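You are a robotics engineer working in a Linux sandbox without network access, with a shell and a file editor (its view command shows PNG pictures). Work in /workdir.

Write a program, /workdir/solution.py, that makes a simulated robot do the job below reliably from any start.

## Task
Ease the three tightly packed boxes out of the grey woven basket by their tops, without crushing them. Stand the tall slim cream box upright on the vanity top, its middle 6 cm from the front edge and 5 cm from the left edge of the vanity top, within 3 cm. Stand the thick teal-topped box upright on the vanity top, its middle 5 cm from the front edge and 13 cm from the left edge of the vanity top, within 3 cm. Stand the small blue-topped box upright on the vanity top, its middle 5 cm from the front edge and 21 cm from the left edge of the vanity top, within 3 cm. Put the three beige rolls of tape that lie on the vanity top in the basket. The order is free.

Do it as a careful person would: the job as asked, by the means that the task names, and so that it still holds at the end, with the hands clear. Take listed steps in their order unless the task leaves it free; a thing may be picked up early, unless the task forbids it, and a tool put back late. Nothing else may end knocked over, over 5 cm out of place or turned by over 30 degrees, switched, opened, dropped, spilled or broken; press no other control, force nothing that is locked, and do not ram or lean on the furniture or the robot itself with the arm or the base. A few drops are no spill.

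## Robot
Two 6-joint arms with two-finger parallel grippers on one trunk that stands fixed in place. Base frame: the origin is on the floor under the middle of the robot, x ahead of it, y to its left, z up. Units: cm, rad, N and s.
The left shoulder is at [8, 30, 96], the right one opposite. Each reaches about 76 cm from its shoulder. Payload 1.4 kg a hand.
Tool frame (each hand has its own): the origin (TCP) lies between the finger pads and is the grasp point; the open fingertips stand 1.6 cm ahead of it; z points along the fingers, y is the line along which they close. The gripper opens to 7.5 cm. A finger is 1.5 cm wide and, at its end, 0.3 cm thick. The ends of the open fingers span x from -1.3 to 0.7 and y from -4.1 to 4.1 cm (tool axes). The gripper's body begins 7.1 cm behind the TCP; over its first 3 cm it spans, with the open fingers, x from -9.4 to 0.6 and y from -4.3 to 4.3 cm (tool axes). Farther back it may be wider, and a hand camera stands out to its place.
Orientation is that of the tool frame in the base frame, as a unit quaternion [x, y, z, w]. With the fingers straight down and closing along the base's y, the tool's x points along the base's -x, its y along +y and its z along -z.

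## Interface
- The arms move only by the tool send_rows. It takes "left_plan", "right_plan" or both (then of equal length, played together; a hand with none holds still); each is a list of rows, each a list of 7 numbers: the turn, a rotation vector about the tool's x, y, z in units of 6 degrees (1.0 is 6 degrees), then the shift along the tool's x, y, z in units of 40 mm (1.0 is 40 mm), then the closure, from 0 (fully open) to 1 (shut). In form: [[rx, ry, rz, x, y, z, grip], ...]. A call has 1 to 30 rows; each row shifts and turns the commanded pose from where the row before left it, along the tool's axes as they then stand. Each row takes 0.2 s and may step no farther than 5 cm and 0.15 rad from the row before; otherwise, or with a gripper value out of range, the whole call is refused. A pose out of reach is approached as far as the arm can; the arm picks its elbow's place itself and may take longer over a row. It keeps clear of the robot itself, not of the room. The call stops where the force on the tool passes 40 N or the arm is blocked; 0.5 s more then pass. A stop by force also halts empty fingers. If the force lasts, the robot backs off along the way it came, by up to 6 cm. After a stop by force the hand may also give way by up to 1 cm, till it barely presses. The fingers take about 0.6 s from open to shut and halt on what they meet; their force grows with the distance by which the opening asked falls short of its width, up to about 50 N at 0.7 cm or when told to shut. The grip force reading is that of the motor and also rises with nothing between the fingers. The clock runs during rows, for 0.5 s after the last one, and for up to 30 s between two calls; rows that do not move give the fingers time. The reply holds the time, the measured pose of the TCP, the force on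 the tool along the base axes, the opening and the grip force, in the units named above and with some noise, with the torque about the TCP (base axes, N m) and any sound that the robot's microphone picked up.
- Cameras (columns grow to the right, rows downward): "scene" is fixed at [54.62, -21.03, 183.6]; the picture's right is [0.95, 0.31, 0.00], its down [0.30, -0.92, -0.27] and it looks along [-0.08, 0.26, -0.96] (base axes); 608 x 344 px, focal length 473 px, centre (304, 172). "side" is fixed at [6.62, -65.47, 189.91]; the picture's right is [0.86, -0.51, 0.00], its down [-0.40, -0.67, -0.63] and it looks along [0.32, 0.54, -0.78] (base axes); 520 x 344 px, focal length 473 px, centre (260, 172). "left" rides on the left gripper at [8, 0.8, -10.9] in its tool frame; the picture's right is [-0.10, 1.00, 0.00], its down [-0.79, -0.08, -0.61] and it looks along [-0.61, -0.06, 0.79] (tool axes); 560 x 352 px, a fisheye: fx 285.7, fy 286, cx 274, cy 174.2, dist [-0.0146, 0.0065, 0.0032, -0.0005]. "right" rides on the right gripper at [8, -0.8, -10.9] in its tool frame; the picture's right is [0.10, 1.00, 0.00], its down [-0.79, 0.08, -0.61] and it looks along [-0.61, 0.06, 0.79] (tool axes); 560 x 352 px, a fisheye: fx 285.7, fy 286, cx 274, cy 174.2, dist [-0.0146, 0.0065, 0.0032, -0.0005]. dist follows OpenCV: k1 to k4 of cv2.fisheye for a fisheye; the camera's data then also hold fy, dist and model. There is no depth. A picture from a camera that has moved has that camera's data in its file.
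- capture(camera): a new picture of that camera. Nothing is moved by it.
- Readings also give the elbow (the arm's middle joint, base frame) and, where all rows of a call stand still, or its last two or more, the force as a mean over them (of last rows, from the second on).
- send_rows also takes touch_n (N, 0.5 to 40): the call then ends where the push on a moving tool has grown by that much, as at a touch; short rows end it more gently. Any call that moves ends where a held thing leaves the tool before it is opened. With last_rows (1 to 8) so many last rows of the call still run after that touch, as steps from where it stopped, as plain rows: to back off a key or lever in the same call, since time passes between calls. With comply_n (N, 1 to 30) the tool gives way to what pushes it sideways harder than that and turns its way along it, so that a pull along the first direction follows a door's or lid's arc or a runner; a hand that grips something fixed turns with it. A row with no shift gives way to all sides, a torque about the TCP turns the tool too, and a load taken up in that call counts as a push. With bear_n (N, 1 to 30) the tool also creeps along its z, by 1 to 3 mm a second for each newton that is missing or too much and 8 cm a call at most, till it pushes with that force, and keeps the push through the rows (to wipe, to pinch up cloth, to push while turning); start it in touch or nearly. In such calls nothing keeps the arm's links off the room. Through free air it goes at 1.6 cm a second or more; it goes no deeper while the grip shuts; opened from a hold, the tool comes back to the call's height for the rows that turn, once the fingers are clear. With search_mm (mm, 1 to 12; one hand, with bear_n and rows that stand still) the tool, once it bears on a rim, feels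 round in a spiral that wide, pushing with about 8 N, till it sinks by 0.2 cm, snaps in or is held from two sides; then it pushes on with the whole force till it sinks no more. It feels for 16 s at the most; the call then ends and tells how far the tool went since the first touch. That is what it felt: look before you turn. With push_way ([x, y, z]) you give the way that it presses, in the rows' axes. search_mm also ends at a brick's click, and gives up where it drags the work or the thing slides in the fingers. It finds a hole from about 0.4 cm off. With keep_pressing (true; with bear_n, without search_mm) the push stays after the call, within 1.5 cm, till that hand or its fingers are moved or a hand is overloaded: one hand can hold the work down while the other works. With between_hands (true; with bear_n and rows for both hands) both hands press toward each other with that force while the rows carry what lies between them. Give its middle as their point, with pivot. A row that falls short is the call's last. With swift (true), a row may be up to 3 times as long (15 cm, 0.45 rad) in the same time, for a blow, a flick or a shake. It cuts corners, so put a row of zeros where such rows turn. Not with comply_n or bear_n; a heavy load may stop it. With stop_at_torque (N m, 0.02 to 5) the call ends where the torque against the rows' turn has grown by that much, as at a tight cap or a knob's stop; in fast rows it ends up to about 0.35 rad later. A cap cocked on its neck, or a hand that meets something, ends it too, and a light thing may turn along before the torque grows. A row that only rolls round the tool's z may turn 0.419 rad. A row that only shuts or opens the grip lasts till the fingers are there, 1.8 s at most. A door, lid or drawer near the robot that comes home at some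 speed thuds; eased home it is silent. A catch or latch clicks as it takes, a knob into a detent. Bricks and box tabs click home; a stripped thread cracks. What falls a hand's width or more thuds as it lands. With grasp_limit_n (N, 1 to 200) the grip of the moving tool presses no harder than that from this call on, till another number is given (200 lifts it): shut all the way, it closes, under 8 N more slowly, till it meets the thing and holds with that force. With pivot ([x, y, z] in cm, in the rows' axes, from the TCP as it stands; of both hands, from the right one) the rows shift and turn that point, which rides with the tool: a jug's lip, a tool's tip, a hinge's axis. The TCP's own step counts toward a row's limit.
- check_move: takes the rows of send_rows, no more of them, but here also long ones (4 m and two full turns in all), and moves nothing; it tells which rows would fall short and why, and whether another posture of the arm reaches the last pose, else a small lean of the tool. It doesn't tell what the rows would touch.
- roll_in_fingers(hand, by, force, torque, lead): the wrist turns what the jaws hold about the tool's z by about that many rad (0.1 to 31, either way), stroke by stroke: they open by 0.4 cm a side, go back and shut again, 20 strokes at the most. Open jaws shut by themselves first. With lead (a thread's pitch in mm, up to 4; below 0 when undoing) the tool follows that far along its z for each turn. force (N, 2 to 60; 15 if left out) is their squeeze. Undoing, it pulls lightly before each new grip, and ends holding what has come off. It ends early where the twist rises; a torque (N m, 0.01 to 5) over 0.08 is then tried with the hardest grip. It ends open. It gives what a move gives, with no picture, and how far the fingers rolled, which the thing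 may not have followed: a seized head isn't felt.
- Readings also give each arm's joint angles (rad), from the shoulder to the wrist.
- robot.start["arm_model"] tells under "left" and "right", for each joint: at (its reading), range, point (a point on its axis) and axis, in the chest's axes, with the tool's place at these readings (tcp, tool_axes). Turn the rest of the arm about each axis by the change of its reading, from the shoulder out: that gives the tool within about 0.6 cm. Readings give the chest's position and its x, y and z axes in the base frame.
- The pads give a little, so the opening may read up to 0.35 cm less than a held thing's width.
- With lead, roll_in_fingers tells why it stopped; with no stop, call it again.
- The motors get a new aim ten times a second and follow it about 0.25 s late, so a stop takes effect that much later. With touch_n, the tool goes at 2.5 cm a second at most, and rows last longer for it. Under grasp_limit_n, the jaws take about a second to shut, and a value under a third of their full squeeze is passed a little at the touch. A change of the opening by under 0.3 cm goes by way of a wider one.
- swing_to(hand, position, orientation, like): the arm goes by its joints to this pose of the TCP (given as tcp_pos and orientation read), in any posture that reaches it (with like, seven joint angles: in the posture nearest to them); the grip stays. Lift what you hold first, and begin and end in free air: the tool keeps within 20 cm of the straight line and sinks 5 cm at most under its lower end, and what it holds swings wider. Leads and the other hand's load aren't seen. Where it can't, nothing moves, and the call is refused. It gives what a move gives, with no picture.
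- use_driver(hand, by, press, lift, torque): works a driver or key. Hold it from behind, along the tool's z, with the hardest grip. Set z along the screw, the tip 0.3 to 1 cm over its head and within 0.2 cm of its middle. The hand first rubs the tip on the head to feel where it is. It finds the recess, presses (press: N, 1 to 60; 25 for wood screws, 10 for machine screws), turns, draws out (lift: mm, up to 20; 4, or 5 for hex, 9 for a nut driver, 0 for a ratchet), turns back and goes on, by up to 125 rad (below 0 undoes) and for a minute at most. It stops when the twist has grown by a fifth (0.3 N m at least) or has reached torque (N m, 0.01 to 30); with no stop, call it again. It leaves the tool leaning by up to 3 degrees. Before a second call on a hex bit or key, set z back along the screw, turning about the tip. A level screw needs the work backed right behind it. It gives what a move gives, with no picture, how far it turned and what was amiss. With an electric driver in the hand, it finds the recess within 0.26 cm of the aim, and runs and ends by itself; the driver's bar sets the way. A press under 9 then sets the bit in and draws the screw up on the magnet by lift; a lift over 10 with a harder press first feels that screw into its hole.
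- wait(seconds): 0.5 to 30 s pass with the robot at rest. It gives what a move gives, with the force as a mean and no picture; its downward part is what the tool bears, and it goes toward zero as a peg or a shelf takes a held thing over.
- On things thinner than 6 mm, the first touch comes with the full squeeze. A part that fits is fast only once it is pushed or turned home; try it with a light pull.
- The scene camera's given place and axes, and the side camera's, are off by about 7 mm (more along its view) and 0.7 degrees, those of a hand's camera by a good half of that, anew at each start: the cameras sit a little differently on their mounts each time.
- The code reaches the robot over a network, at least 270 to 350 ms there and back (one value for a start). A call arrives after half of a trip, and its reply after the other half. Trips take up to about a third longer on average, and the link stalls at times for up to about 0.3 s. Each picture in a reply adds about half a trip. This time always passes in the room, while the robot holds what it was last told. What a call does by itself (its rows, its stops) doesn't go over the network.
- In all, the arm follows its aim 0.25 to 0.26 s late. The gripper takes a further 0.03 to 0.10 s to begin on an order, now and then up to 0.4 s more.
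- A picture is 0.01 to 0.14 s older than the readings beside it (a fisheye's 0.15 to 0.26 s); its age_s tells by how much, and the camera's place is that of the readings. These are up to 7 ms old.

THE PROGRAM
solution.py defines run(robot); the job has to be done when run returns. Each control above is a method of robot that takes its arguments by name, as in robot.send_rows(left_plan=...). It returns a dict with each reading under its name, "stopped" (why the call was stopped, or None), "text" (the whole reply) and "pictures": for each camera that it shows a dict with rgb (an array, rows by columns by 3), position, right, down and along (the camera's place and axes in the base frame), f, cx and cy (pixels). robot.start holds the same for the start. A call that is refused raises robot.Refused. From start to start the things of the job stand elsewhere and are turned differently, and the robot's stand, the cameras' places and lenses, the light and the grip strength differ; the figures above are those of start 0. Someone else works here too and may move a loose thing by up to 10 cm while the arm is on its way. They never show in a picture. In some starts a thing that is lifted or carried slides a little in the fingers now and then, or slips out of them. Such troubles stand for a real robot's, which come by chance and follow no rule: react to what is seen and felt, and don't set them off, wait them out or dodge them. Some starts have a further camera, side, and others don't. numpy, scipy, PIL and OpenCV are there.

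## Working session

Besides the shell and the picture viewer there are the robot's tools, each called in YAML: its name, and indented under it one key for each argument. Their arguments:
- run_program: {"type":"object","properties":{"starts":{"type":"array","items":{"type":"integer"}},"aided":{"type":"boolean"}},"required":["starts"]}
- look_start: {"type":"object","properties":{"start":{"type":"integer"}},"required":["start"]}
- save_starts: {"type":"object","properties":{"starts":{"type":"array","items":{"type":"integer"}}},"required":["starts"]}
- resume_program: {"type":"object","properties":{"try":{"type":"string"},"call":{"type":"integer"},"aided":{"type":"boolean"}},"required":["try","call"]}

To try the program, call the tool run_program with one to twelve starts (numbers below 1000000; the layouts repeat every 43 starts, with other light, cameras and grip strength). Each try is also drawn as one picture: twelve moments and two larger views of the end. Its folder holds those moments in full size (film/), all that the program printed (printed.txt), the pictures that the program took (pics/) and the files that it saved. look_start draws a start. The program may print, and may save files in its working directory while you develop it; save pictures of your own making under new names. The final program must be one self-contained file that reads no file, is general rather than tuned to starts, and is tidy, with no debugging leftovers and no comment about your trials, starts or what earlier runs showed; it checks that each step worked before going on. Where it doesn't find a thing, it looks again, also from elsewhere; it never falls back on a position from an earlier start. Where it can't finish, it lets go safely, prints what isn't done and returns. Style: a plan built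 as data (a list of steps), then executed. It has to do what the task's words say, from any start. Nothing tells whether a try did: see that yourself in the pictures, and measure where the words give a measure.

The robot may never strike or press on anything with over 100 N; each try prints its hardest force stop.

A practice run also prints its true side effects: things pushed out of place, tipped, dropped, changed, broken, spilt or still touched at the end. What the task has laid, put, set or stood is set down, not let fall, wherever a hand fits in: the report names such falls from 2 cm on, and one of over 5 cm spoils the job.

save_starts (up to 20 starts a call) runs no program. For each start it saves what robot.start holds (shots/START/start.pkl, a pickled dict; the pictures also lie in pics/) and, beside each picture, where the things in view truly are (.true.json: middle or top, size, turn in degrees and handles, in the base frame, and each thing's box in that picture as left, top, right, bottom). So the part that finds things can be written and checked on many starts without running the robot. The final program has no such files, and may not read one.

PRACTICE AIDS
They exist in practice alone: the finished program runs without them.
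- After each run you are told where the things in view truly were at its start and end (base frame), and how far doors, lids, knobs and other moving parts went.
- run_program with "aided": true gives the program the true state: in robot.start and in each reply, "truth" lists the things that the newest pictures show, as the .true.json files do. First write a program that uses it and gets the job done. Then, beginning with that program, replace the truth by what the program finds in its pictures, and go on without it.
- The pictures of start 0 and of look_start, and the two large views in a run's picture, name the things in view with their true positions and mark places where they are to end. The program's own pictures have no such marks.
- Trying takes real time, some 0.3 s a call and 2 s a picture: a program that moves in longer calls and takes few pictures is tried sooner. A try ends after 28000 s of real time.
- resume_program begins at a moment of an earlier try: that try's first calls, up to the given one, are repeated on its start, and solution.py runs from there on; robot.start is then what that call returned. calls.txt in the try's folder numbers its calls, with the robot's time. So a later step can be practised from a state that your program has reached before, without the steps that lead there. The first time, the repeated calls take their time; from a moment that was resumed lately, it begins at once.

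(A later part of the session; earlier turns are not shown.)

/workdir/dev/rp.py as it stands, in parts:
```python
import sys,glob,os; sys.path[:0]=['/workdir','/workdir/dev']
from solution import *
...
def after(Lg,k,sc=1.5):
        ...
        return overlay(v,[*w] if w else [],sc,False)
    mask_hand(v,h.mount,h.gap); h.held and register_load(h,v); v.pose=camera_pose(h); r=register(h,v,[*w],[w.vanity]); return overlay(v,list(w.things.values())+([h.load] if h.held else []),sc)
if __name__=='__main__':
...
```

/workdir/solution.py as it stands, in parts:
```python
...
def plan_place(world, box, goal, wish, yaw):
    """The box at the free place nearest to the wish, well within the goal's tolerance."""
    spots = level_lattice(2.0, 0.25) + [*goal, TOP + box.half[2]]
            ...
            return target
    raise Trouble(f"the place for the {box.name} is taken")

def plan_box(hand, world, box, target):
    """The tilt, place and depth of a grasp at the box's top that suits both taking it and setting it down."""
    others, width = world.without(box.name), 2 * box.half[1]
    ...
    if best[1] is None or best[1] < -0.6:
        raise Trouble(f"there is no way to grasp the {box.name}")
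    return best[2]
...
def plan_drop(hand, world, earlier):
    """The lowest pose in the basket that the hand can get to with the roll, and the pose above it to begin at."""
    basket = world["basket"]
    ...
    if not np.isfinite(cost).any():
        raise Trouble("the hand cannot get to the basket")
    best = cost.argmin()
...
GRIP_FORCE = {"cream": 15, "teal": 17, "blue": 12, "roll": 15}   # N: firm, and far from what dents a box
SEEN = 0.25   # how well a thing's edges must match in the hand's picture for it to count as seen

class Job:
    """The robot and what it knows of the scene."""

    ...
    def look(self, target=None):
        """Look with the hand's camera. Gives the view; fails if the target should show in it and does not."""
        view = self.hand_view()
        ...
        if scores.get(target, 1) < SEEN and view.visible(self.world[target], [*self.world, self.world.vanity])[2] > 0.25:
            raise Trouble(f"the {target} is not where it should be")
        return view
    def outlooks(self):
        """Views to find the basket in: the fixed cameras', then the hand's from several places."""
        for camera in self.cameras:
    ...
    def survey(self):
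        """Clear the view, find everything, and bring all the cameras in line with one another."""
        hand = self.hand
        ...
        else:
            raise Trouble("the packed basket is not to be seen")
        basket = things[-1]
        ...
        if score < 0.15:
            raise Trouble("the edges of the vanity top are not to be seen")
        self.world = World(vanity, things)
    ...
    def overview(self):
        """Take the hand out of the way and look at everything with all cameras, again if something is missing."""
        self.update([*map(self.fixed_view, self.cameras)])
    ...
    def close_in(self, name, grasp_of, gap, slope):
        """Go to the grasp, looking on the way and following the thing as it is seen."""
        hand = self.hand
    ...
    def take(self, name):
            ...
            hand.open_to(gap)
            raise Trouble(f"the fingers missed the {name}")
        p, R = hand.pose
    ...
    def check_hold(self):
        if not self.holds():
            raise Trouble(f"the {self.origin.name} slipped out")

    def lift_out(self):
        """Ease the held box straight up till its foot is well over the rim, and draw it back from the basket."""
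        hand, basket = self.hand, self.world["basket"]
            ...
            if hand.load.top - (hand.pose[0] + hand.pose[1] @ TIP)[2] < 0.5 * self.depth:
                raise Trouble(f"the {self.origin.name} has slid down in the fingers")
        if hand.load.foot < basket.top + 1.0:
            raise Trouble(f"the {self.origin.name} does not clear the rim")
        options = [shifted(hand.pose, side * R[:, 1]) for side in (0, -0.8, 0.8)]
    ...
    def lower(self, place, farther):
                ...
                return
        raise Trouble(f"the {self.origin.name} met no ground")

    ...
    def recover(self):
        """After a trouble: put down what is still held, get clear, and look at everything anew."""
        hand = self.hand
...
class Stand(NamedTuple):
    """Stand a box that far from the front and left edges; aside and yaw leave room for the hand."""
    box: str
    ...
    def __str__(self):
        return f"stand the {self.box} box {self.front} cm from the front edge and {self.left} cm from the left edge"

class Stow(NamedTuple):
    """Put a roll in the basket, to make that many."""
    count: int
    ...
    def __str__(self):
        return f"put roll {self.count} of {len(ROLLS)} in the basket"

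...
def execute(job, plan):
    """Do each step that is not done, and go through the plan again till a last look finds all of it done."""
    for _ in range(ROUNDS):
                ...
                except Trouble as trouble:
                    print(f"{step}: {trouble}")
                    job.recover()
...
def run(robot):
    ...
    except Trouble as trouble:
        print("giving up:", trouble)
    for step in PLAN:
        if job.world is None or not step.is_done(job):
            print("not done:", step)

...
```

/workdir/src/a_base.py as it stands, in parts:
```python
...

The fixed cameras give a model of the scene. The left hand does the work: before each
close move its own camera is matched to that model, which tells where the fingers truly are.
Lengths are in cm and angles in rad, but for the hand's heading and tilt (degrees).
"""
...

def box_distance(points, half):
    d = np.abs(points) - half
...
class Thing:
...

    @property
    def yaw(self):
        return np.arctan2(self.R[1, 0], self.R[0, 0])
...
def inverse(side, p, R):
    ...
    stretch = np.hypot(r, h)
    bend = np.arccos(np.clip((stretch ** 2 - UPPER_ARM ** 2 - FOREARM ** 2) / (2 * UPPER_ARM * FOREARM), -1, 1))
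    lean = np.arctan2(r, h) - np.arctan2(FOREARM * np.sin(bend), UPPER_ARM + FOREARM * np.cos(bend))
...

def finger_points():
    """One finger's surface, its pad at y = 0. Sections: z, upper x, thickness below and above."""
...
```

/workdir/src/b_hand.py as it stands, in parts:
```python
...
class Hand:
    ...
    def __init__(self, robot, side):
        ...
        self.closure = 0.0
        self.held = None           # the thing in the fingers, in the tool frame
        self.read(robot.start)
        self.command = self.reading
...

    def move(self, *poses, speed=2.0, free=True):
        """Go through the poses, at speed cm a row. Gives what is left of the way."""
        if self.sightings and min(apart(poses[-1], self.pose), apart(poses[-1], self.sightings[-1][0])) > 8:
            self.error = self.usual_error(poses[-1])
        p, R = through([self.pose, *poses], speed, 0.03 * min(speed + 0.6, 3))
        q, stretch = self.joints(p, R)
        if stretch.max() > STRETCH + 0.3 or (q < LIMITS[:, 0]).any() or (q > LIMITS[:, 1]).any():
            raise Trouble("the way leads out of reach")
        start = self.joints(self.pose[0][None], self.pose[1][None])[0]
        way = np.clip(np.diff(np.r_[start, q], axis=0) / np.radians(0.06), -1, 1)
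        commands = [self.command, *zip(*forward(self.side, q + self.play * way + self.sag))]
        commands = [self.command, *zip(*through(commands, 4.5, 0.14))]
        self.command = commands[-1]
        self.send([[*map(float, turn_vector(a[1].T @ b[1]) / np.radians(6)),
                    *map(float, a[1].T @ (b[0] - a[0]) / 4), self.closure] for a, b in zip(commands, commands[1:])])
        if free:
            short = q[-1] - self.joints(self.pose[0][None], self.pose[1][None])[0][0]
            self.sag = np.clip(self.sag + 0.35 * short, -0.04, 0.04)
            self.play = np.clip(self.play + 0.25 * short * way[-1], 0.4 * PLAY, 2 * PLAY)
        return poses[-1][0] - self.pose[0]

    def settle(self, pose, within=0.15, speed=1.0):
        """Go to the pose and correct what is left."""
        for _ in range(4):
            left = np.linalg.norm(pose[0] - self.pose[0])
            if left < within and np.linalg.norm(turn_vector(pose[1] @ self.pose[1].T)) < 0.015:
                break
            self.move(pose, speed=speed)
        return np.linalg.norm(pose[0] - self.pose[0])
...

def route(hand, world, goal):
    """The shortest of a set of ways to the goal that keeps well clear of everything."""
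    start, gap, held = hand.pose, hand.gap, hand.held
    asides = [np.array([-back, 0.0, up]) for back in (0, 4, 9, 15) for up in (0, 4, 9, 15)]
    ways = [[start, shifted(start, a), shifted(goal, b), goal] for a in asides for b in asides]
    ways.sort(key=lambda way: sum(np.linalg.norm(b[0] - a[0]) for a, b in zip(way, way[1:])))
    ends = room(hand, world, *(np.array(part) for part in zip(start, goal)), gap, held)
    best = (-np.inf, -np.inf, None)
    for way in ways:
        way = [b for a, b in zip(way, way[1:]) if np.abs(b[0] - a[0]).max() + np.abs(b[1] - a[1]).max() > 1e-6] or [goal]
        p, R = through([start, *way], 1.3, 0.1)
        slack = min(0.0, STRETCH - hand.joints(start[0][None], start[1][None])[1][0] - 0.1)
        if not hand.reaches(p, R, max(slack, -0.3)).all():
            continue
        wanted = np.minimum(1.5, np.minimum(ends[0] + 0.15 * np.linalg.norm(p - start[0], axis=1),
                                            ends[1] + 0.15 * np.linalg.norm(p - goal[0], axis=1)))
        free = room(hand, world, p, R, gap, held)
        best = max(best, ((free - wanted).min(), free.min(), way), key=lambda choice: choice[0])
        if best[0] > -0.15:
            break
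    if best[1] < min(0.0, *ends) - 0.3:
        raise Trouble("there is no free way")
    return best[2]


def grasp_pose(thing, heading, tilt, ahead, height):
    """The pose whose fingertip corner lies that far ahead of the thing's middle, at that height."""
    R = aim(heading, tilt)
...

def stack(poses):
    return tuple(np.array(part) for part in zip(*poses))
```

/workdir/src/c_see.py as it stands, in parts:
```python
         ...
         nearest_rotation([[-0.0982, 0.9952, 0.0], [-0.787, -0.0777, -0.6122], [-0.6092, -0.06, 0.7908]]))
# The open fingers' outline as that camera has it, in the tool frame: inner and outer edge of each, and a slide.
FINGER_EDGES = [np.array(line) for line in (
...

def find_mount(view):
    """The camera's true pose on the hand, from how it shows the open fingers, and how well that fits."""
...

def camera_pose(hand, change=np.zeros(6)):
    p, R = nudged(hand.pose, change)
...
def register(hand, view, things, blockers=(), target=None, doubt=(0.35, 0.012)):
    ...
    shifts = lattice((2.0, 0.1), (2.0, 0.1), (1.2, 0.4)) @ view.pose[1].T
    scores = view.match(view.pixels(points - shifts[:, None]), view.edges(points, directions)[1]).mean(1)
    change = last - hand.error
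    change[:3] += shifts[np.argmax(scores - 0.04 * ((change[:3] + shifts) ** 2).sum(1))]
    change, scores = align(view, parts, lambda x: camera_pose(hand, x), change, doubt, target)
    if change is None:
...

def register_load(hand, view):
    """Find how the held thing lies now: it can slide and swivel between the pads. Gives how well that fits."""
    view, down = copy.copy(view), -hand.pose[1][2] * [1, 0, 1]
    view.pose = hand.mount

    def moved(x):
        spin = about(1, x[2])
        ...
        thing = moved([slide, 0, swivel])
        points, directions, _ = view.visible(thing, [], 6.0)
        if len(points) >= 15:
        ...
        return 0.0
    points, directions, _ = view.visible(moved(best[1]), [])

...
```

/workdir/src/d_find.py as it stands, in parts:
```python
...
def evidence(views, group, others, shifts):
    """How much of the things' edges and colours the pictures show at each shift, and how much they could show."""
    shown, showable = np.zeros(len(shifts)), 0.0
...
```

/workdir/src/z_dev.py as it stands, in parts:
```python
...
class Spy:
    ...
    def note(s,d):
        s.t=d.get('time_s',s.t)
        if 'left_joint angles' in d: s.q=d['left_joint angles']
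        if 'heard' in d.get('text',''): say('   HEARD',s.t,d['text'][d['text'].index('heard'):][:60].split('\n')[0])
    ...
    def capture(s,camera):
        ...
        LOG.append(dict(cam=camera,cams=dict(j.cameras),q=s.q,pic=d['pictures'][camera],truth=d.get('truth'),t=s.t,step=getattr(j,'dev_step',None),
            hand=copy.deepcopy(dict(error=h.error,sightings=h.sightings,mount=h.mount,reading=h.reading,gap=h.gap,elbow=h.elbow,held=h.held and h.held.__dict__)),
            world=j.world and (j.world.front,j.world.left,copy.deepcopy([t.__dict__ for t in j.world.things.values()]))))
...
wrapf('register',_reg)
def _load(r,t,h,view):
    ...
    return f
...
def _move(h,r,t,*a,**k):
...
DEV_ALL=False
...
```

View /tmp/m.png

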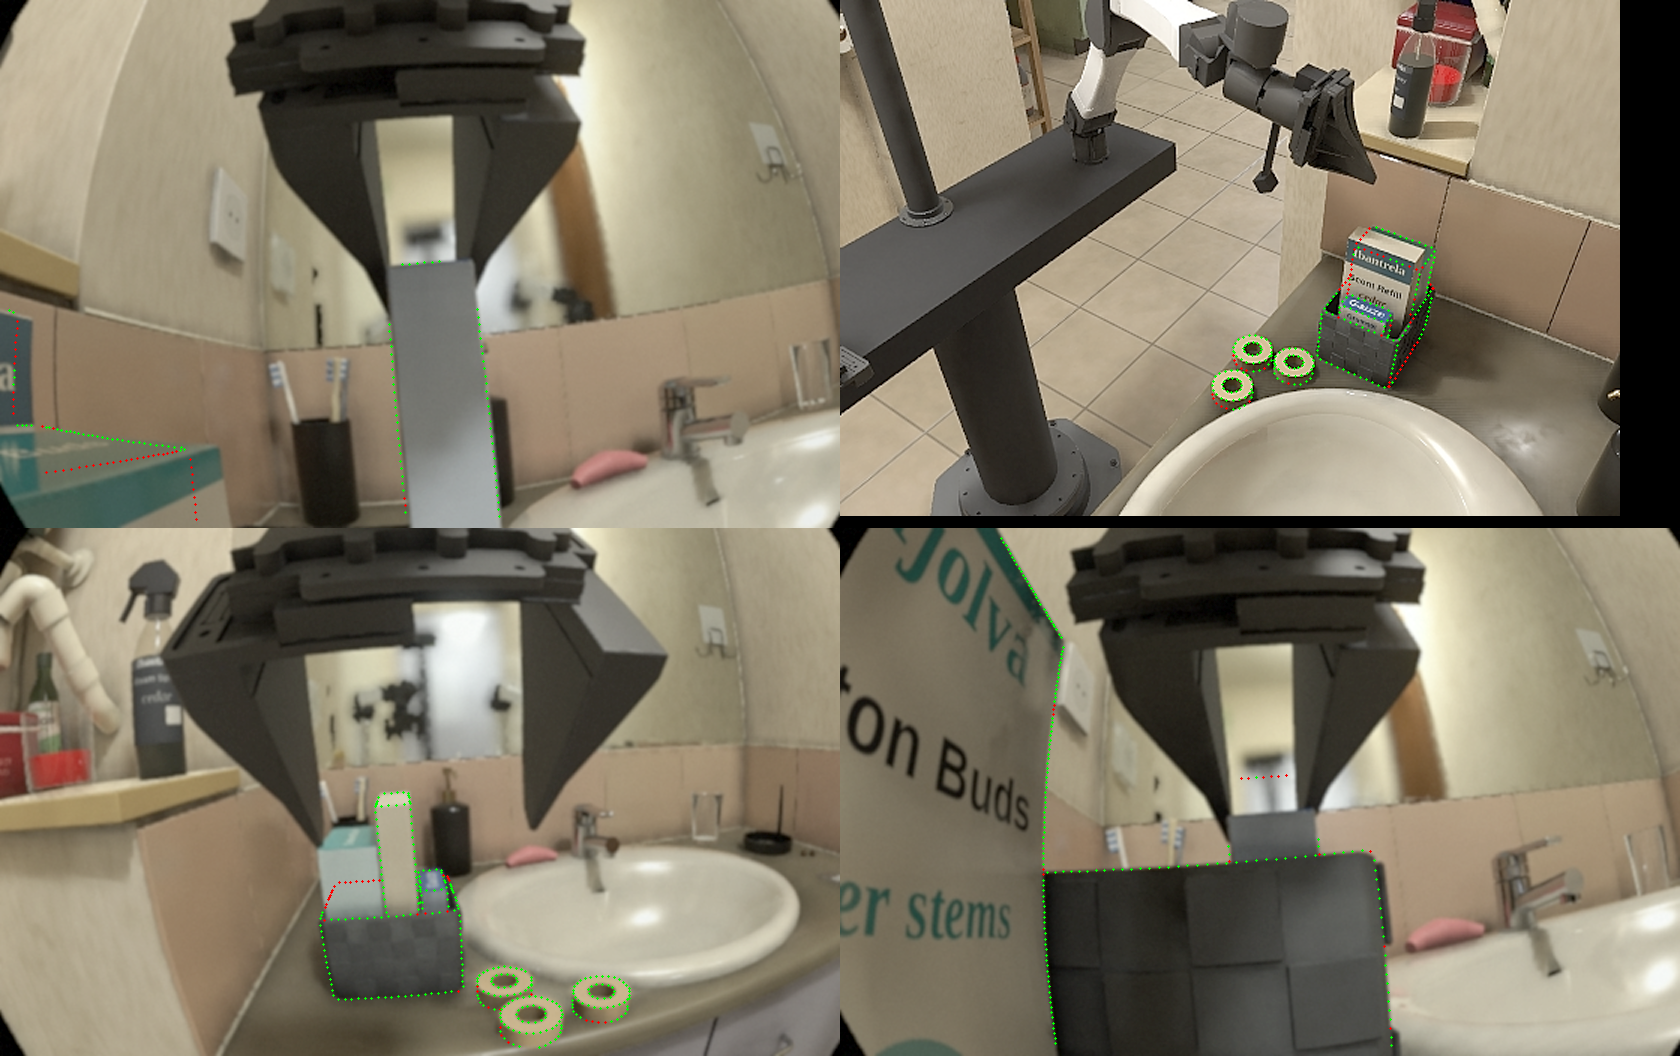

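```bash
cd /workdir && cat > dev/ed.py <<'EOF'
def sub(f,a,b):
    f='/workdir/'+f; s=open(f).read(); assert s.count(a)==1,(f,s.count(a),a); open(f,'w').write(s.replace(a,b))
def span(f,a,z,b):
    f='/workdir/'+f; s=open(f).read(); assert s.count(a)==1,(f,s.count(a),a); i=s.index(a); j=s.index(z,i+1) if z else len(s); open(f,'w').write(s[:i]+b+s[j:])
A,B,C,D,E,Z=['src/'+x for x in 'a_base.py b_hand.py c_see.py d_find.py e_job.py z_dev.py'.split()]
EOF
python - <<'EOF'
import sys; sys.path.insert(0,'/workdir/dev')
from ed import *
sub(A,'''The fixed cameras give a model of the scene. The left hand does the work: before each
close move its own camera is matched to that model, which tells where the fingers truly are.
''','''The fixed cameras give a model of the scene. Before each close move the working hand's own
camera is matched to that model, which tells where the fingers truly are. The left hand stands
the boxes; the rolls are put in by whichever hand gets lower into the basket.
''')
sub(A,'(2 * UPPER_ARM * FOREARM), -1, 1))','(2 * UPPER_ARM * FOREARM), -1, 0.993))')
sub(A,'''def finger_points():''','''def mirrored(points, side):
    """Points of the left hand, as that hand has them."""
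    return points * np.array([1, SIGN[side], 1])


def finger_points():''')
span(B,'    def move(self, *poses','    def settle','''    def move(self, *poses, speed=2.0, free=True):
        """Go through the poses at speed cm a row, through free air unless told otherwise. Gives what is left of the way."""
        start, before = self.pose, self.error
        if self.sightings and min(apart(poses[-1], start), apart(poses[-1], self.sightings[-1][0])) > 8:
            self.error = self.usual_error(poses[-1])
        p, R = join([stack([start]), through([start, *poses], speed, 0.03 * min(speed + 0.6, 3))])
        errors = np.linspace(before, self.error, len(p))
        q, stretch = inverse(self.side, p - errors[:, :3], turn(-errors[:, 3:]) @ R)
        if stretch[1:].max() > STRETCH + 1.0 or (q[1:] < LIMITS[:, 0] - 0.02).any() or (q[1:] > LIMITS[:, 1] + 0.02).any():
            self.error = before
            raise Trouble("the way leads out of reach")
        way = np.clip(np.diff(q, axis=0) / np.radians(0.06), -1, 1)
        commands = [self.command, *zip(*forward(self.side, q[1:] + self.play * way + self.sag))]
        commands = [self.command, *zip(*through(commands, 4.5, 0.14))]
        self.command = commands[-1]
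        self.send([[*map(float, turn_vector(a[1].T @ b[1]) / np.radians(6)),
                    *map(float, a[1].T @ (b[0] - a[0]) / 4), self.closure] for a, b in zip(commands, commands[1:])])
        left = poses[-1][0] - self.pose[0]
        if free and np.linalg.norm(left / [1.3, 1.3, 3.0]) > 1:
            self.move(shifted(self.pose, -left / np.linalg.norm(left)), free=False)
            raise Trouble("the hand was held back")
        if free:
            short = q[-1] - self.joints(*stack([self.pose]))[0][0]
            self.sag = np.clip(self.sag + 0.35 * short, -0.04, 0.04)
            self.play = np.clip(self.play + 0.25 * short * way[-1], 0.4 * PLAY, 2 * PLAY)
        return left

''')
span(B,'def route(','def grasp_pose','''def route(hand, world, goal):
    """The shortest of a set of ways to the goal that keeps well clear of everything."""
    start, gap, held = hand.pose, hand.gap, hand.held
    asides = [np.array([-back, 0.0, up]) for back in (0, 4, 9, 15) for up in (0, 2, 4, 9, 15)]
    ways = [[start, shifted(start, a), shifted(goal, b), goal] for a in asides for b in asides]
    ways.sort(key=lambda way: sum(np.linalg.norm(b[0] - a[0]) for a, b in zip(way, way[1:])))
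    ends = room(hand, world, *stack([start, goal]), gap, held)
    slack = np.clip(STRETCH - hand.joints(*stack([start, goal]))[1].max() - 0.1, -0.6, 0.0)
    best = (-np.inf, None)
    for way in ways:
        way = [b for a, b in zip(way, way[1:]) if apart(a, b) > 1e-6] or [goal]
        p, R = through([start, *way], 1.1, 0.1)
        if not hand.reaches(p, R, slack).all():
            continue
        wanted = np.minimum(ends[0] + 0.15 * np.linalg.norm(p - start[0], axis=1),
                            ends[1] + 0.15 * np.linalg.norm(p - goal[0], axis=1))
        free = room(hand, world, p, R, gap, held)
        if (free > np.minimum(wanted, 0) - 0.2).all():
            best = max(best, ((free - np.minimum(wanted, 1.5)).min(), way), key=lambda choice: choice[0])
        if best[0] > -0.15:
            break
    if best[1] is None:
        raise Trouble("there is no free way")
    return best[1]


''')
sub(B,'''def stack(poses):
    return tuple(np.array(part) for part in zip(*poses))
''','')
s=open(B).read().rstrip()+'\n'; open(B,'w').write(s)
sub(A,'''def box_distance''','''def stack(poses):
    return tuple(np.array(part) for part in zip(*poses))


def box_distance''')
sub(B,'''    @property
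    def load(self):''','''    def in_tool_frame(self, thing):
        p, R = self.pose
        return thing.at((thing.pos - p) @ R, R.T @ thing.R)

    @property
    def load(self):''')
sub(B,'''        self.held = None           # the thing in the fingers, in the tool frame
''','''        self.empty_sag = self.sag  # the same before it took up its load
        self.held = None           # the thing in the fingers, in the tool frame
''')
# ---- seeing
sub(C,'''# The open fingers' outline as that camera has it''','''# The left hand's open fingers as that camera has them''')
span(C,'def find_mount','def camera_pose','''def find_mount(view, side):
    """The camera's true pose on the hand, from how it shows the open fingers."""
    usual = mirrored(MOUNT[0], side), mirrored(MOUNT[1].T, side).T * [SIGN[side], 1, 1]
    lines = [mirrored(line, side) for line in FINGER_EDGES]
    points, directions = join([segment(a, b, 0.2) for line in lines for a, b in zip(line, line[1:])])
    shifts = lattice((1.3, 0.1), (1.0, 0.1), (1.4, 0.2))
    normal = view.edges(points[::2], directions[::2], usual)[1]
    scores = view.match(view.pixels(points[::2] - shifts[:, None], usual), normal).mean(1)
    change, _ = view.fit(lambda x: view.edges(points, directions, nudged(usual, x)),
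                         np.r_[shifts[scores.argmax()], 0, 0, 0], [0.4] * 3 + [0.005] * 3, (4, 3, 2, 2), blur=1.0)
    return nudged(usual, change)


def mask_hand(view, hand):
    """Leave out of the view the hand itself and the lens's dark corners."""
    inward = np.array([0, (OPEN - hand.gap) / 2, 0])
    shapes = [np.r_[[[-5.5, 3.75, -5.6]], *FINGER_EDGES[:2], [[-4, 6.05, -7.6], [-7, 4, -9]]] - inward,
              np.r_[[[-5.5, -3.75, -5.6]], *FINGER_EDGES[2:4], [[0.8, -6.05, -7], [-4, -6.05, -7.6], [-7, -4, -9]]] + inward,
              np.array([[0.66, 6, -6.4], [0.66, 0.1, -6.4], [-5, 0.1, -7.5], [-5, 6, -7.5]]) - inward,
              np.array([[-1.4, 4.4, -9.5], [-1.4, 4.4, -7.1], [-1.4, -4.4, -7.1], [-1.4, -4.4, -9.5],
                        [-6, -4.4, -12], [-6, 4.4, -12]])]
    rows, columns = np.indices(view.free.shape)
    hidden = (np.hypot(columns - view.centre[0], rows - view.centre[1]) > 300).astype(np.uint8)
    for shape in shapes:
        rim = np.concatenate([np.linspace(a, b, 6) for a, b in zip(shape, np.roll(shape, -1, 0))])
        cv2.fillPoly(hidden, [np.round(view.pixels(mirrored(rim, hand.side), hand.mount)).astype(np.int32)], 1)
    hidden[[0, -1]] = hidden[:, [0, -1]] = 1
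    view.free = 1 - cv2.dilate(hidden, np.ones((9, 9), np.uint8)).astype(np.float32)


''')
sub(C,'''    scores = view.match(view.pixels(points - shifts[:, None]), view.edges(points, directions)[1]).mean(1)
    change = last - hand.error
    change[:3] += shifts[np.argmax(scores - 0.04 * ((change[:3] + shifts) ** 2).sum(1))]
''','''    scores = view.match(view.pixels(points - shifts[:, None]), view.edges(points, directions)[1]).sum(1) / (len(points) + 25)
    spread = 0.25 + 0.025 * min([30, *(apart(hand.pose, seen) for seen, _ in hand.sightings)])
    change = last - hand.error
    change[:3] += shifts[np.argmax(scores - 0.02 * (((change[:3] + shifts) / spread) ** 2).sum(1))]
''')
sub(C,'def register_load(hand, view):','def register_load(hand, view, things):')
sub(C,'''    view.pose = hand.mount

''','''    view.pose, blockers = hand.mount, [hand.in_tool_frame(thing) for thing in things]

''')
sub(C,'view.visible(thing, [], 6.0)','view.visible(thing, blockers, 6.0)')
sub(C,'view.visible(moved(best[1]), [])','view.visible(moved(best[1]), blockers)')
EOF
cat > src/e_job.py <<'EOF'

# ---------------------------------------------------------------- choosing grasps and places

def heading_of(box):
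    return (np.degrees(box.yaw) + 90) % 180 - 90


def box_grasp(box, tilt, ahead, depth):
    return grasp_pose(box, heading_of(box), tilt, ahead, box.top - depth)


def roll_grasp(roll, heading, tilt):
    return grasp_pose(roll, heading, tilt, 0.2, TOP + 0.35)


def plan_place(world, box, goal, wish, yaw):
    """The box at the free place nearest to the wish, well within the goal's tolerance."""
    spots = level_lattice(2.0, 0.1) + [*goal, TOP + box.half[2]]
    spots = spots[np.linalg.norm(spots[:, :2] - goal, axis=1) < 2.0]
    for spot in spots[np.argsort(np.linalg.norm(spots[:, :2] - wish, axis=1))]:
        target = box.at(spot, about(2, yaw + box.yaw - np.radians(heading_of(box))))
        skin = target.place(target.skin())
        if all(d.min() > 0.5 for kind, d in world.without(box.name).distances(skin) if kind != "top"):
            return target
    raise Trouble(f"the place for the {box.name} is taken")


def plan_rest(hand, world):
    """The held thing at the nearest free place on the vanity top where the hand can put it down."""
    load = hand.load
    upright = load.at([*load.pos[:2], TOP + load.half[2]], about(2, load.yaw))
    shifts = level_lattice(16, 1.0)
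    shifts = shifts[upright.pos[0] + shifts[:, 0] > world.front + max(3.0, load.half[0])]
    p, R = carried(hand.pose, load, upright)
    p, R = p + shifts, np.tile(R, (len(shifts), 1, 1))
    usable = hand.reaches(p, R, 0.5) & hand.reaches(p + 3 * UP, R, 0.5)
    usable[usable] = room(hand, world, p[usable] + 1.4 * UP, R[usable], hand.gap + 0.9, hand.held) > 0.9
    if not usable.any():
        raise Trouble(f"there is no place to put the {load.name} down")
    return upright.at(upright.pos + min(shifts[usable], key=np.linalg.norm))


def plan_box(hand, world, box, target):
    """The tilt, place and depth of a grasp at the box's top that suits both taking it and setting it down."""
    others, width = world.without(box.name), 2 * box.half[1]
    lift = UP * (world["basket"].top + 2.2 - box.foot if world.in_basket(box) else 2.0)
    best = (-np.inf, None, None)
    for tilt, ahead, depth in itertools.product(range(30, 91, 3), (1.5, 0.5, -0.7, -1.9), (4.0, 3.0, 2.4, 1.7, 1.1)):
        grasp = box_grasp(box, tilt, ahead, depth)
        place = carried(grasp, box, target)
        taking, leaving = (stack([backed(pose, distance, 45) for distance in (0, 2.5, 5.5)]) for pose in (grasp, place))
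        if not hand.reaches(*join([taking, leaving, stack([shifted(grasp, lift), shifted(place, lift)])]), 0.5).all():
            continue
        spare = min(room(hand, others, *taking, width + 1.3).min(), room(hand, others, *leaving, width + 0.9).min(),
                    box.distance(grasp[0] + BODY[:, :3] @ grasp[1].T).min() - 0.8)
        score = 3 * min(spare, 0.05) + 0.2 * min(spare, 1.0) + 0.15 * depth + 0.08 * min(ahead, 0.5) - 0.003 * tilt
        best = max(best, (score, spare, (tilt, ahead, depth)), key=lambda choice: choice[0])
    if best[1] is None or best[1] < -0.6:
        raise Trouble(f"there is no way to grasp the {box.name}")
    return best[2]


def plan_roll(hand, world, roll, tried):
    """How much room the best grasp of the roll has, and its heading and tilt. Grasps like those tried come last."""
    choices = np.array(list(itertools.product(range(-60, 41, 5), range(20, 76, 5)))) * [SIGN[hand.side], 1]
    ways = [stack([backed(roll_grasp(roll, *choice), distance, 65) for choice in choices]) for distance in (0, 2.5, 5.5)]
    usable = np.all([hand.reaches(*way, 0.5) for way in ways], 0)
    if not usable.any():
        return -np.inf, None
    choices = choices[usable]
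    spare = np.min([room(hand, world.without(roll.name), p[usable], R[usable], 6.3, low=True) for p, R in ways], 0)
    cost = np.abs(choices - [-10 * SIGN[hand.side], 50]) @ [0.002, 0.006]
    for choice in tried:
        cost += 0.3 * (np.linalg.norm(choices - choice, axis=1) < 12)
    best = np.argmax(np.minimum(spare, 1.0) - cost)
    return spare[best], choices[best]


def plan_drop(hand, world, held, earlier):
    """The lowest pose in the basket that the hand can get to with the roll, and the pose above it to begin at."""
    basket = world["basket"]
    spots = basket.place(lattice((1.7, 0.85), (2.4, 0.6), (0, 1)))
    R = np.array([aim(heading, tilt) for heading in range(-20, 51, 5) for tilt in range(30, 86, 4)])
    spots, R = np.repeat(spots, len(R), 0), np.tile(R, (len(spots), 1, 1))
    p = spots - R @ held.pos
    near = hand.reaches(p + 4 * UP, R, 0.2)
    spots, p, R = spots[near], p[near], R[near]
    sink = np.minimum(headroom(hand, world, p, R, 5.9, held), basket.pos[2] - TOP - 1.8 - 1.4 * len(earlier))
    p = p - sink[:, None] * UP
    above = p + np.maximum(2.0, basket.half[2] + 2.6 + sink)[:, None] * UP
    slant = np.arccos(np.abs((R @ held.R)[:, 2, 2]).clip(0, 1))
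    cost = 1.5 * slant - sink + 0.1 * np.linalg.norm(spots - basket.pos, axis=1)
    for before in earlier:
        cost += 0.2 * np.maximum(0, 4 - np.linalg.norm(spots[:, :2] - before[:2], axis=1))
    cost[~(hand.reaches(p, R, 0.5) & hand.reaches(above, R, 0.5))] = np.inf
    if not np.isfinite(cost).any():
        raise Trouble("the hand cannot get to the basket")
    best = cost.argmin()
    return (p[best], R[best]), (above[best], R[best])


def release_height(hand, world):
    """How low the hand can bring a roll in the basket."""
    roll = model("roll")
    p, R = roll_grasp(roll, 0, 55)
    try:
        return plan_drop(hand, world, roll.at((roll.pos - p) @ R, R.T), [])[0][0][2]
    except Trouble:
        return np.inf


# ---------------------------------------------------------------- the work

GRIP_FORCE = {"cream": 15, "teal": 17, "blue": 12, "roll": 15}   # N: firm, and far from what dents a box
SEEN = 0.25   # how well a thing's edges must match in the hand's picture for it to count as seen
REST = {"left": (np.array([28.0, 30.0, 100.0]), aim(0, 5)), "right": (np.array([28.0, -40.0, 96.0]), aim(0, 0))}


class Job:
    """The robot and what it knows of the scene."""

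    def __init__(self, robot):
        self.robot = robot
        self.hands = {side: Hand(robot, side) for side in SIGN}
        self.hand = self.hands["left"]   # the one at work
        self.cameras = {name: None for name in ("scene", "side") if name in robot.start["pictures"]}
        self.world = None
        self.origin = None    # the held thing as it stood before it was taken
        self.missing = {}     # things lost from sight, as they were last known
        self.stowed = {}      # where each roll was let go in the basket
        self.tried = {}       # the grasps that each hand has tried on each roll

    # ---- seeing

    def view(self, camera):
        return View(self.robot.capture(camera=camera)["pictures"][camera])

    def fixed_view(self, camera):
        view = self.view(camera)
        view.pose = self.cameras[camera] or view.pose
        for hand in self.hands.values():
            mask_arm(view, hand)
        return view

    def fixed_views(self):
        return [self.fixed_view(camera) for camera in self.cameras]

    def hand_view(self):
        hand = self.hand
        view = self.view(hand.side)
        if not hand.sightings:
            hand.mount = find_mount(view, hand.side)
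        mask_hand(view, hand)
        view.pose = camera_pose(hand)
        return view

    def look(self, target=None):
        """Look with the hand's camera. Gives the view; fails if the target should show in it and does not."""
        view, world = self.hand_view(), self.world
        if self.hand.held:
            register_load(self.hand, view, world)
        scores = register(self.hand, view, list(world), [world.vanity], target)
        if scores.get(target, 1) < SEEN and view.visible(world[target], [*world, world.vanity])[2] > 0.25:
            raise Trouble(f"the {target} is not where it should be")
        return view

    def outlooks(self):
        """Views to find the basket in: the fixed cameras', then the hand's from several places."""
        for camera in self.cameras:
            yield self.fixed_view(camera)
        for y in (20.0, 5.0, -10.0):
            self.hand.move((np.array([34.0, y, 112.0]), aim(0, 30)), speed=3)
            yield self.hand_view()

    def go_to_lookout(self, basket, aside):
        """Take the open hand to where its camera has the basket, the things around it and the front edge in view."""
        heading = 0 if self.hand.side == "left" else 15
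        x, y, _ = basket.pos + about(2, np.radians(heading)) @ [-24.5, aside - 3, 0]
        if self.world is None:
            self.hand.move((np.array([min(x, 50), y, 105]), aim(heading, 39)), speed=3)
        else:
            self.travel((np.array([min(x, self.world.front - 11), y, 107]), aim(heading, 39)))
        self.hand.open_to(OPEN)

    def take_bearings(self, basket, things):
        """Find out for the first time where the hand truly is. Gives its view."""
        hand = self.hand
        for aside in (0.0, -5.0, -10.0):
            self.go_to_lookout(basket, aside)
            view = self.hand_view()
            first_bearing(hand, view, things)
            scores = register(hand, view, things, doubt=(1.0, 0.04))
            if sum(score > 0.35 for score in scores.values()) > len(things) / 2:
                return view
            hand.error, hand.sightings = np.zeros(6), []
        raise Trouble("the hand's camera does not show the things where the others do")

    def survey(self):
        """Clear the view, find everything, and bring all the cameras in line with one another."""
        for side, hand in self.hands.items():
            hand.move(REST[side], speed=3)
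        for view in self.outlooks():
            score, things = seek_basket(view)
            if score > FOUND["box"]:
                break
        else:
            raise Trouble("the packed basket is not to be seen")
        basket = things[-1]
        for name in ROLLS:
            score, found = seek([view], [model(name)], things, basket.pos, 34)
            if score > FOUND["roll"]:
                things += found
        views = [self.take_bearings(basket, things)]
        for camera in list(self.cameras):
            view = self.fixed_view(camera)
            if bring_in_line(view, things) > 0.3:
                self.cameras[camera] = view.pose
                views.append(view)
            else:
                del self.cameras[camera]
        for aside in (-6.0, -12.0, None):
            score, vanity = seek_vanity(views, things)
            if score > 0.25:
                break
            if aside is None:
                raise Trouble("the edges of the vanity top are not to be seen")
            self.go_to_lookout(basket, aside)
            views.append(self.hand_view())
            register(self.hand, views[-1], things)
        self.world = World(vanity, things)
        self.missing = {name: model(name).at(basket.pos) for name in ROLLS if name not in self.world.things}
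        self.update(views)

    def find(self, views, name, near):
        """Search the views for a thing that is not in the model, and put it there. Gives whether it was found."""
        score, (thing,) = seek(views, [model(name)], self.world, near, 34 if name in ROLLS else 15)
        if score > FOUND[thing.kind]:
            if thing.kind == "box" and self.world.in_basket(thing):
                thing, = best_near(views, [thing.at(thing.pos + BASKET_WALL * UP)], self.world, 0.6, 0.1, [-2, 0, 2])[2]
            thing.doubt = 0.6
            self.world = self.world.including(thing)
        return name in self.world.things

    def find_missing(self, views):
        for last in sorted(self.missing.values(), key=lambda thing: -thing.half[2]):
            if self.find(views, last.name, last.pos):
                del self.missing[last.name]

    def update(self, views):
        """Search the views for what is missing, has moved or has come out of the basket again."""
        self.find_missing(views)
        world = self.world
        gone = [thing for thing in world if is_gone(views, thing, world)]
        if any(thing.kind == "basket" for thing in gone):
            group = sorted(filter(world.in_basket, world), key=lambda thing: -thing.top)
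            score, found = seek(views, group, world, group[0].pos, 14)
            if score > FOUND["basket"]:
                world = world.including(*found)
                gone = [thing for thing in world if thing.kind != "basket" and is_gone(views, thing, world)]
        self.missing.update({thing.name: thing for thing in gone})
        self.world = world.without(*self.missing)
        if gone:
            self.find_missing(views)
        for name, spot in list(self.stowed.items())[-1:]:
            if self.find(views, name, spot):
                del self.stowed[name]
        for view in views:
            if view.fisheye is None:
                refine(view, list(self.world))

    def check_scene(self):
        """Look with a fixed camera whether anything has been moved, and follow it. Gives the names of what has."""
        before = self.world
        for camera in list(self.cameras)[:1]:
            view = self.fixed_view(camera)
            if any(is_gone([view], thing, before) for thing in before):
                self.update([view, *map(self.fixed_view, list(self.cameras)[1:])])
            else:
                refine(view, list(before))
        now = self.world.things
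        return [thing.name for thing in before if thing.name not in now or np.linalg.norm(now[thing.name].pos - thing.pos) > 0.8]

    def overview(self):
        """Take the hand out of the way and look at everything with all cameras, again if something is missing."""
        self.update(self.fixed_views())
        for aside in (0.0, -9.0):
            self.go_to_lookout(self.world.things.get("basket") or self.missing["basket"], aside)
            self.update([self.look(), *self.fixed_views()])
            if not self.missing:
                break

    # ---- handling

    def travel(self, goal, speed=2.5):
        self.hand.move(*route(self.hand, self.world, goal), speed=speed)

    def use(self, side):
        """Let that hand take over, the other one drawing back."""
        if side != self.hand.side:
            self.travel(REST[self.hand.side])
            self.hand = self.hands[side]
        if not self.hand.sightings:
            self.take_bearings(self.world["basket"], list(self.world))

    def close_in(self, name, grasp_of, gap, slope):
        """Go to the grasp, looking on the way and following the thing as it is seen."""
        hand = self.hand
        self.travel(backed(grasp_of(self.world[name]), 7.5, slope))
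        hand.open_to(gap)
        for moved in self.check_scene():
            raise Trouble(f"the {moved} has moved")
        for distance in (7.5, 3.0, 0.0):
            for _ in range(4):
                hand.settle(backed(grasp_of(self.world[name]), distance, slope), 0.12 + 0.05 * distance)
                self.look(name)
                off = backed(grasp_of(self.world[name]), distance, slope)[0] - hand.pose[0]
                if np.linalg.norm(off) < 0.25 + 0.1 * distance:
                    break

    def take(self, name):
        hand, thing = self.hand, self.world[name]
        gap, hand.empty_sag = hand.gap, hand.sag
        hand.shut(GRIP_FORCE[name.split()[0]])
        if abs(hand.gap - 2 * thing.half[1] + 0.15) > 0.55:
            hand.open_to(gap)
            raise Trouble(f"the fingers missed the {name}")
        hand.held, self.origin = hand.in_tool_frame(thing), thing
        hand.held.pos[1] = 0.0
        if self.world.in_basket(thing):
            for other in filter(self.world.in_basket, self.world):
                other.doubt = 0.6
        self.world = self.world.without(name)

    def holds(self):
        return self.hand.held is not None and self.hand.gap > 2 * self.hand.held.half[1] - 0.8

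    def check_hold(self):
        if not self.holds():
            raise Trouble(f"the {self.origin.name} slipped out")

    def grasp_depth(self):
        return self.hand.load.top - (self.hand.pose[0] + self.hand.pose[1] @ TIP)[2]

    def lift_out(self):
        """Ease the held box straight up till its foot is well over the rim, and draw it back from the basket."""
        hand, basket, depth = self.hand, self.world["basket"], self.grasp_depth()
        (x, y, z), R = hand.pose
        hand.move((np.array([x, y, z + 1.3]), R), speed=0.8)
        for _ in range(6):
            heights = hand.pose[0][2] + np.arange(0, min(5.5, basket.top + 3.4 - hand.load.foot), 0.1)
            poses = [(np.array([x, y, height]), R) for height in heights]
            poses = [pose for pose in poses if hand.reaches(*stack([pose]), 0.2)[0]]
            if len(poses) < 6:
                break
            hand.move(poses[-1], speed=0.8)
            self.check_hold()
            self.look()
            if self.grasp_depth() < 0.5 * depth:
                raise Trouble(f"the {self.origin.name} has slid down in the fingers")
        if hand.load.foot < basket.top + 1.0:
            raise Trouble(f"the {self.origin.name} does not clear the rim")
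        options = [shifted(hand.pose, side * R[:, 1]) for side in (0, -0.8, 0.8)]
        clear = options[np.argmax(room(hand, self.world, *stack(options), hand.gap, hand.held).round(1))]
        axis = np.abs(basket.R[0]).argmax()
        back = basket.R[:, axis] * np.sign(basket.R[0, axis])
        out = (hand.load.pos - basket.pos) @ back + basket.half[axis] + hand.held.half[0] + 1.2
        hand.move(clear, shifted(clear, -out * back), speed=1.2)
        self.check_hold()

    def set_down(self, choose_place):
        """Bring the held thing over a place that is still free when it gets there, lower it till it stands, and let go."""
        hand = self.hand
        for _ in range(3):
            target = choose_place()
            self.travel(shifted(carried(hand.pose, hand.load, target), 3.0 * UP), speed=1.2)
            self.check_hold()
            self.look()
            if not self.check_scene():
                break
        self.travel(shifted(carried(hand.pose, hand.load, target), UP), speed=1.2)
        self.check_hold()
        self.look()
        self.lower(carried(hand.pose, hand.load, target))

    def lower(self, place):
        """Go down in small steps, to the place and if need be farther, till the hand is held up. Then let go."""
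        hand = self.hand
        for height in np.arange(hand.pose[0][2] - place[0][2] - 0.6, -3.5, -0.4):
            if hand.move(shifted(place, height * UP), speed=0.4, free=False)[2] < -0.65:
                break
            self.check_hold()
        else:
            raise Trouble(f"the {self.origin.name} met no ground")
        hand.sag = hand.empty_sag
        hand.move(hand.pose, free=False)
        self.look()
        load, hand.held = hand.load, None
        floor = TOP + BASKET_WALL * self.world.in_basket(load)
        self.world = self.world.including(load.at([*load.pos[:2], floor + load.half[2]], about(2, load.yaw)))
        hand.open_to(2 * load.half[1] + 0.9, rows=3)
        self.back_off()

    def back_off(self):
        for slope in (45, 25, 0):
            pose = backed(self.hand.pose, 5.5, slope)
            if self.hand.reaches(*stack([pose]))[0]:
                self.hand.move(pose, speed=1.0)
                break

    def put_down(self):
        """Get rid of what is held without letting it fall: back into its slot if it is still in it, else nearby."""
        hand, load = self.hand, self.hand.load
        if load.kind == "box" and self.world.in_basket(load) and load.foot < self.world["basket"].top + 0.5:
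            self.lower(carried(hand.pose, load, self.origin))
            return
        try:
            self.set_down(lambda: plan_rest(hand, self.world))
        except Trouble:
            if not self.holds() or hand.load.pos[0] < self.world.front + 2:
                raise
            self.lower(shifted(hand.pose, (TOP - hand.load.foot) * UP))

    def recover(self):
        """After a trouble: put down what is still held, get clear, and look at everything anew."""
        hand = self.hand
        if hand.held:
            hand.send([[0.0] * 6 + [hand.closure]] * 2)
        if self.holds():
            self.put_down()
        else:
            if hand.held:
                load, hand.held, hand.sag = hand.load, None, hand.empty_sag
                if load.kind == "roll" and self.world.in_basket(load):
                    self.stowed[load.name] = load.pos
                else:
                    self.missing[load.name] = load
            self.back_off()
        self.overview()

    # ---- the kinds of steps

    def stand_box(self, name, goal, wish, yaw):
        self.use("left")
        self.check_scene()
        box = self.world[name]
        grasp = plan_box(self.hand, self.world, box, plan_place(self.world, box, goal, wish, yaw))
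        self.close_in(name, lambda box: box_grasp(box, *grasp), 2 * box.half[1] + 1.3, 45)
        self.take(name)
        if self.world.in_basket(self.origin):
            self.lift_out()
        self.set_down(lambda: plan_place(self.world, self.origin, goal, wish, yaw))
        self.look(name)

    def choose_roll(self):
        """The hand and the roll to go on with: a low release and a roomy grasp count, an earlier failure against."""
        choices = []
        for side, hand in self.hands.items():
            height = release_height(hand, self.world) - 0.7 * (hand is self.hand)
            for name in set(ROLLS) & set(self.world.things) if np.isfinite(height) else ():
                tried = self.tried.setdefault((side, name), [])
                spare, _ = plan_roll(hand, self.world, self.world[name], tried)
                if spare > -0.8:
                    choices.append((min(spare, 1.5) - 0.6 * height - len(tried), side, name))
        if not choices:
            raise Trouble("there is no roll to be seen that a hand can bring to the basket")
        return max(choices)[1:]

    def stow_roll(self):
        self.check_scene()
        if any(self.world.in_basket(self.world[name]) for name in BOXES):
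            raise Trouble("a box is still in the basket")
        side, name = self.choose_roll()
        self.use(side)
        hand = self.hand
        spare, grasp = plan_roll(hand, self.world, self.world[name], self.tried[side, name])
        if grasp is None:
            raise Trouble(f"the {name} is out of reach")
        self.tried[side, name].append(grasp)
        self.close_in(name, lambda roll: roll_grasp(roll, *grasp), 6.3 + np.clip(spare - 0.4, 0, 0.8), 65)
        self.take(name)
        hand.move(backed(hand.pose, 4.0, 75), speed=1.0)
        for _ in range(3):
            self.check_hold()
            self.travel(plan_drop(hand, self.world, hand.held, self.stowed.values())[1], speed=1.8)
            self.check_hold()
            self.look()
            if not self.check_scene():
                break
        low, above = plan_drop(hand, self.world, hand.held, self.stowed.values())
        self.travel(above, speed=1.0)
        hand.settle(above, 0.2)
        hand.move(low, speed=0.7)
        self.check_hold()
        self.stowed[name], hand.held = hand.load.pos, None
        hand.open_to(5.9, rows=2)
        hand.move(above, speed=1.0)
        self.update(self.fixed_views())
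        if name not in self.stowed:
            raise Trouble(f"the {name} did not stay in the basket")


# ---------------------------------------------------------------- the plan

class Stand(NamedTuple):
    """Stand a box that far from the front and left edges; aside and yaw leave room for the hand."""
    box: str
    front: float
    left: float
    aside: tuple
    yaw: float

    def goal(self, world):
        return np.array([world.front + self.front, world.left - self.left])

    def is_done(self, job):
        box = job.world.things.get(self.box)
        return box is not None and np.linalg.norm(box.pos[:2] - self.goal(job.world)) < 2.4

    def do(self, job):
        goal = self.goal(job.world)
        job.stand_box(self.box, goal, goal + self.aside, np.radians(self.yaw))

    def __str__(self):
        return f"stand the {self.box} box {self.front} cm from the front edge and {self.left} cm from the left edge"


class Stow(NamedTuple):
    """Put a roll in the basket, to make that many."""
    count: int

    def is_done(self, job):
        return len(job.stowed) >= self.count

    def do(self, job):
        job.stow_roll()

    def __str__(self):
        return f"put roll {self.count} of {len(ROLLS)} in the basket"


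PLAN = [Stand("cream", 6, 5, (-0.2, -0.9), 6),
        Stand("teal", 5, 13, (-0.3, -0.1), 0),
        Stand("blue", 5, 21, (-0.3, 0.3), 0),
        Stow(1), Stow(2), Stow(3)]
ROUNDS, TRIES = 3, 3


def recover(job):
    """Get back to a safe and known state, though something may go wrong on the way there too."""
    for _ in range(TRIES - 1):
        try:
            return job.recover()
        except Trouble as trouble:
            print("while recovering:", trouble)
    job.recover()


def execute(job, plan):
    """Do each step that is not done, and go through the plan again till a last look finds all of it done."""
    for _ in range(ROUNDS):
        for step in plan:
            for _ in range(TRIES):
                if step.is_done(job):
                    break
                try:
                    step.do(job)
                except Trouble as trouble:
                    print(f"{step}: {trouble}")
                    recover(job)
        try:
            job.overview()
        except Trouble:
            recover(job)
        if all(step.is_done(job) for step in plan):
            break


def run(robot):
    job = Job(robot)
    try:
        job.survey()
        execute(job, PLAN)
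    except Trouble as trouble:
        print("giving up:", trouble)
    for step in PLAN:
        if job.world is None or not step.is_done(job):
            print("not done:", step)
EOF
python - <<'EOF'
import sys; sys.path.insert(0,'/workdir/dev')
from ed import *
sub(Z,"if 'left_joint angles' in d: s.q=d['left_joint angles']","s.q=None")
sub(Z,"hand=copy.deepcopy(dict(error","hand=copy.deepcopy(dict(side=h.side,error")
sub(Z,"def _load(r,t,h,view):","def _load(r,t,h,view,*a):")
sub(Z,"for _n in ('stand_box','stow_roll','recover','overview')","for _n in ('stand_box','stow_roll','recover','overview','put_down','use')")
sub(Z,"lambda r,t,h,w,roll:say('  plan_roll',roll.name","lambda r,t,h,w,roll,tr:say('  plan_roll',h.side,roll.name")
sub(Z,"lambda r,t,h,w,e:say('  plan_drop',","lambda r,t,h,w,hd,e:say('  plan_drop',h.side,")
sub(Z,"""for _n in ('seek_basket','seek_vanity','find_mount'): wrapf(_n,lambda r,t,*a,n=_n:say('   ',n,f"{r[1] if n=='find_mount' else r[0]:.2f}"))""","""for _n in ('seek_basket','seek_vanity'): wrapf(_n,lambda r,t,*a,n=_n:say('   ',n,f"{r[0]:.2f}"))
wrapf('find_mount',lambda r,t,v,side:say('    find_mount',side,fmt(r[0],2)))
wrapf('route',lambda r,t,h,w,g:t>1.5 and say('    route slow',f'{t:.1f}s',len(r)))""")
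sub(Z,"    if h.side=='left': MOVES.append(dict(","    MOVES.append(dict(side=h.side,")
sub(Z,"if h.side=='left' and (np.linalg.norm(r)>.75 or DEV_ALL)","if np.linalg.norm(r)>1.2 or DEV_ALL")
sub(Z,"    except Exception: say","    except Exception: say")
sub('dev/rp.py','mask_hand(v,h.mount,h.gap); h.held and register_load(h,v);','mask_hand(v,h); h.held and register_load(h,v,w);')
EOF
./mk.sh && python dev/rp.py 023_start104 54 55 57 && cat > /tmp/t17.py <<'EOF'
import sys; sys.path[:0]=['/workdir/dev']
from rp import *
o=[]
for s in range(0,60,4):
    d,t,F,L=shot(s)
    for side in SIGN:
        v=View(d['pictures'][side]); m=find_mount(v,side)
        P,T=join([segment(a,b,.2) for line in FINGER_EDGES for a,b in zip(mirrored(line,side),mirrored(line,side)[1:])])
        o.append([*m[0],v.match(*v.edges(P,T,m)).mean()])
o=np.array(o); print(o[::2].mean(0),o[::2].std(0),o[::2,3].min()); print(o[1::2].mean(0),o[1::2].std(0),o[1::2,3].min())
EOF
python /tmp/t17.py
```

```text
[  7.92   0.83 -10.84   0.84] [0.27 0.22 0.42 0.03] 0.7718001894571989
[  8.13  -0.76 -11.04   0.88] [0.36 0.18 0.46 0.03] 0.8026046976508245
```

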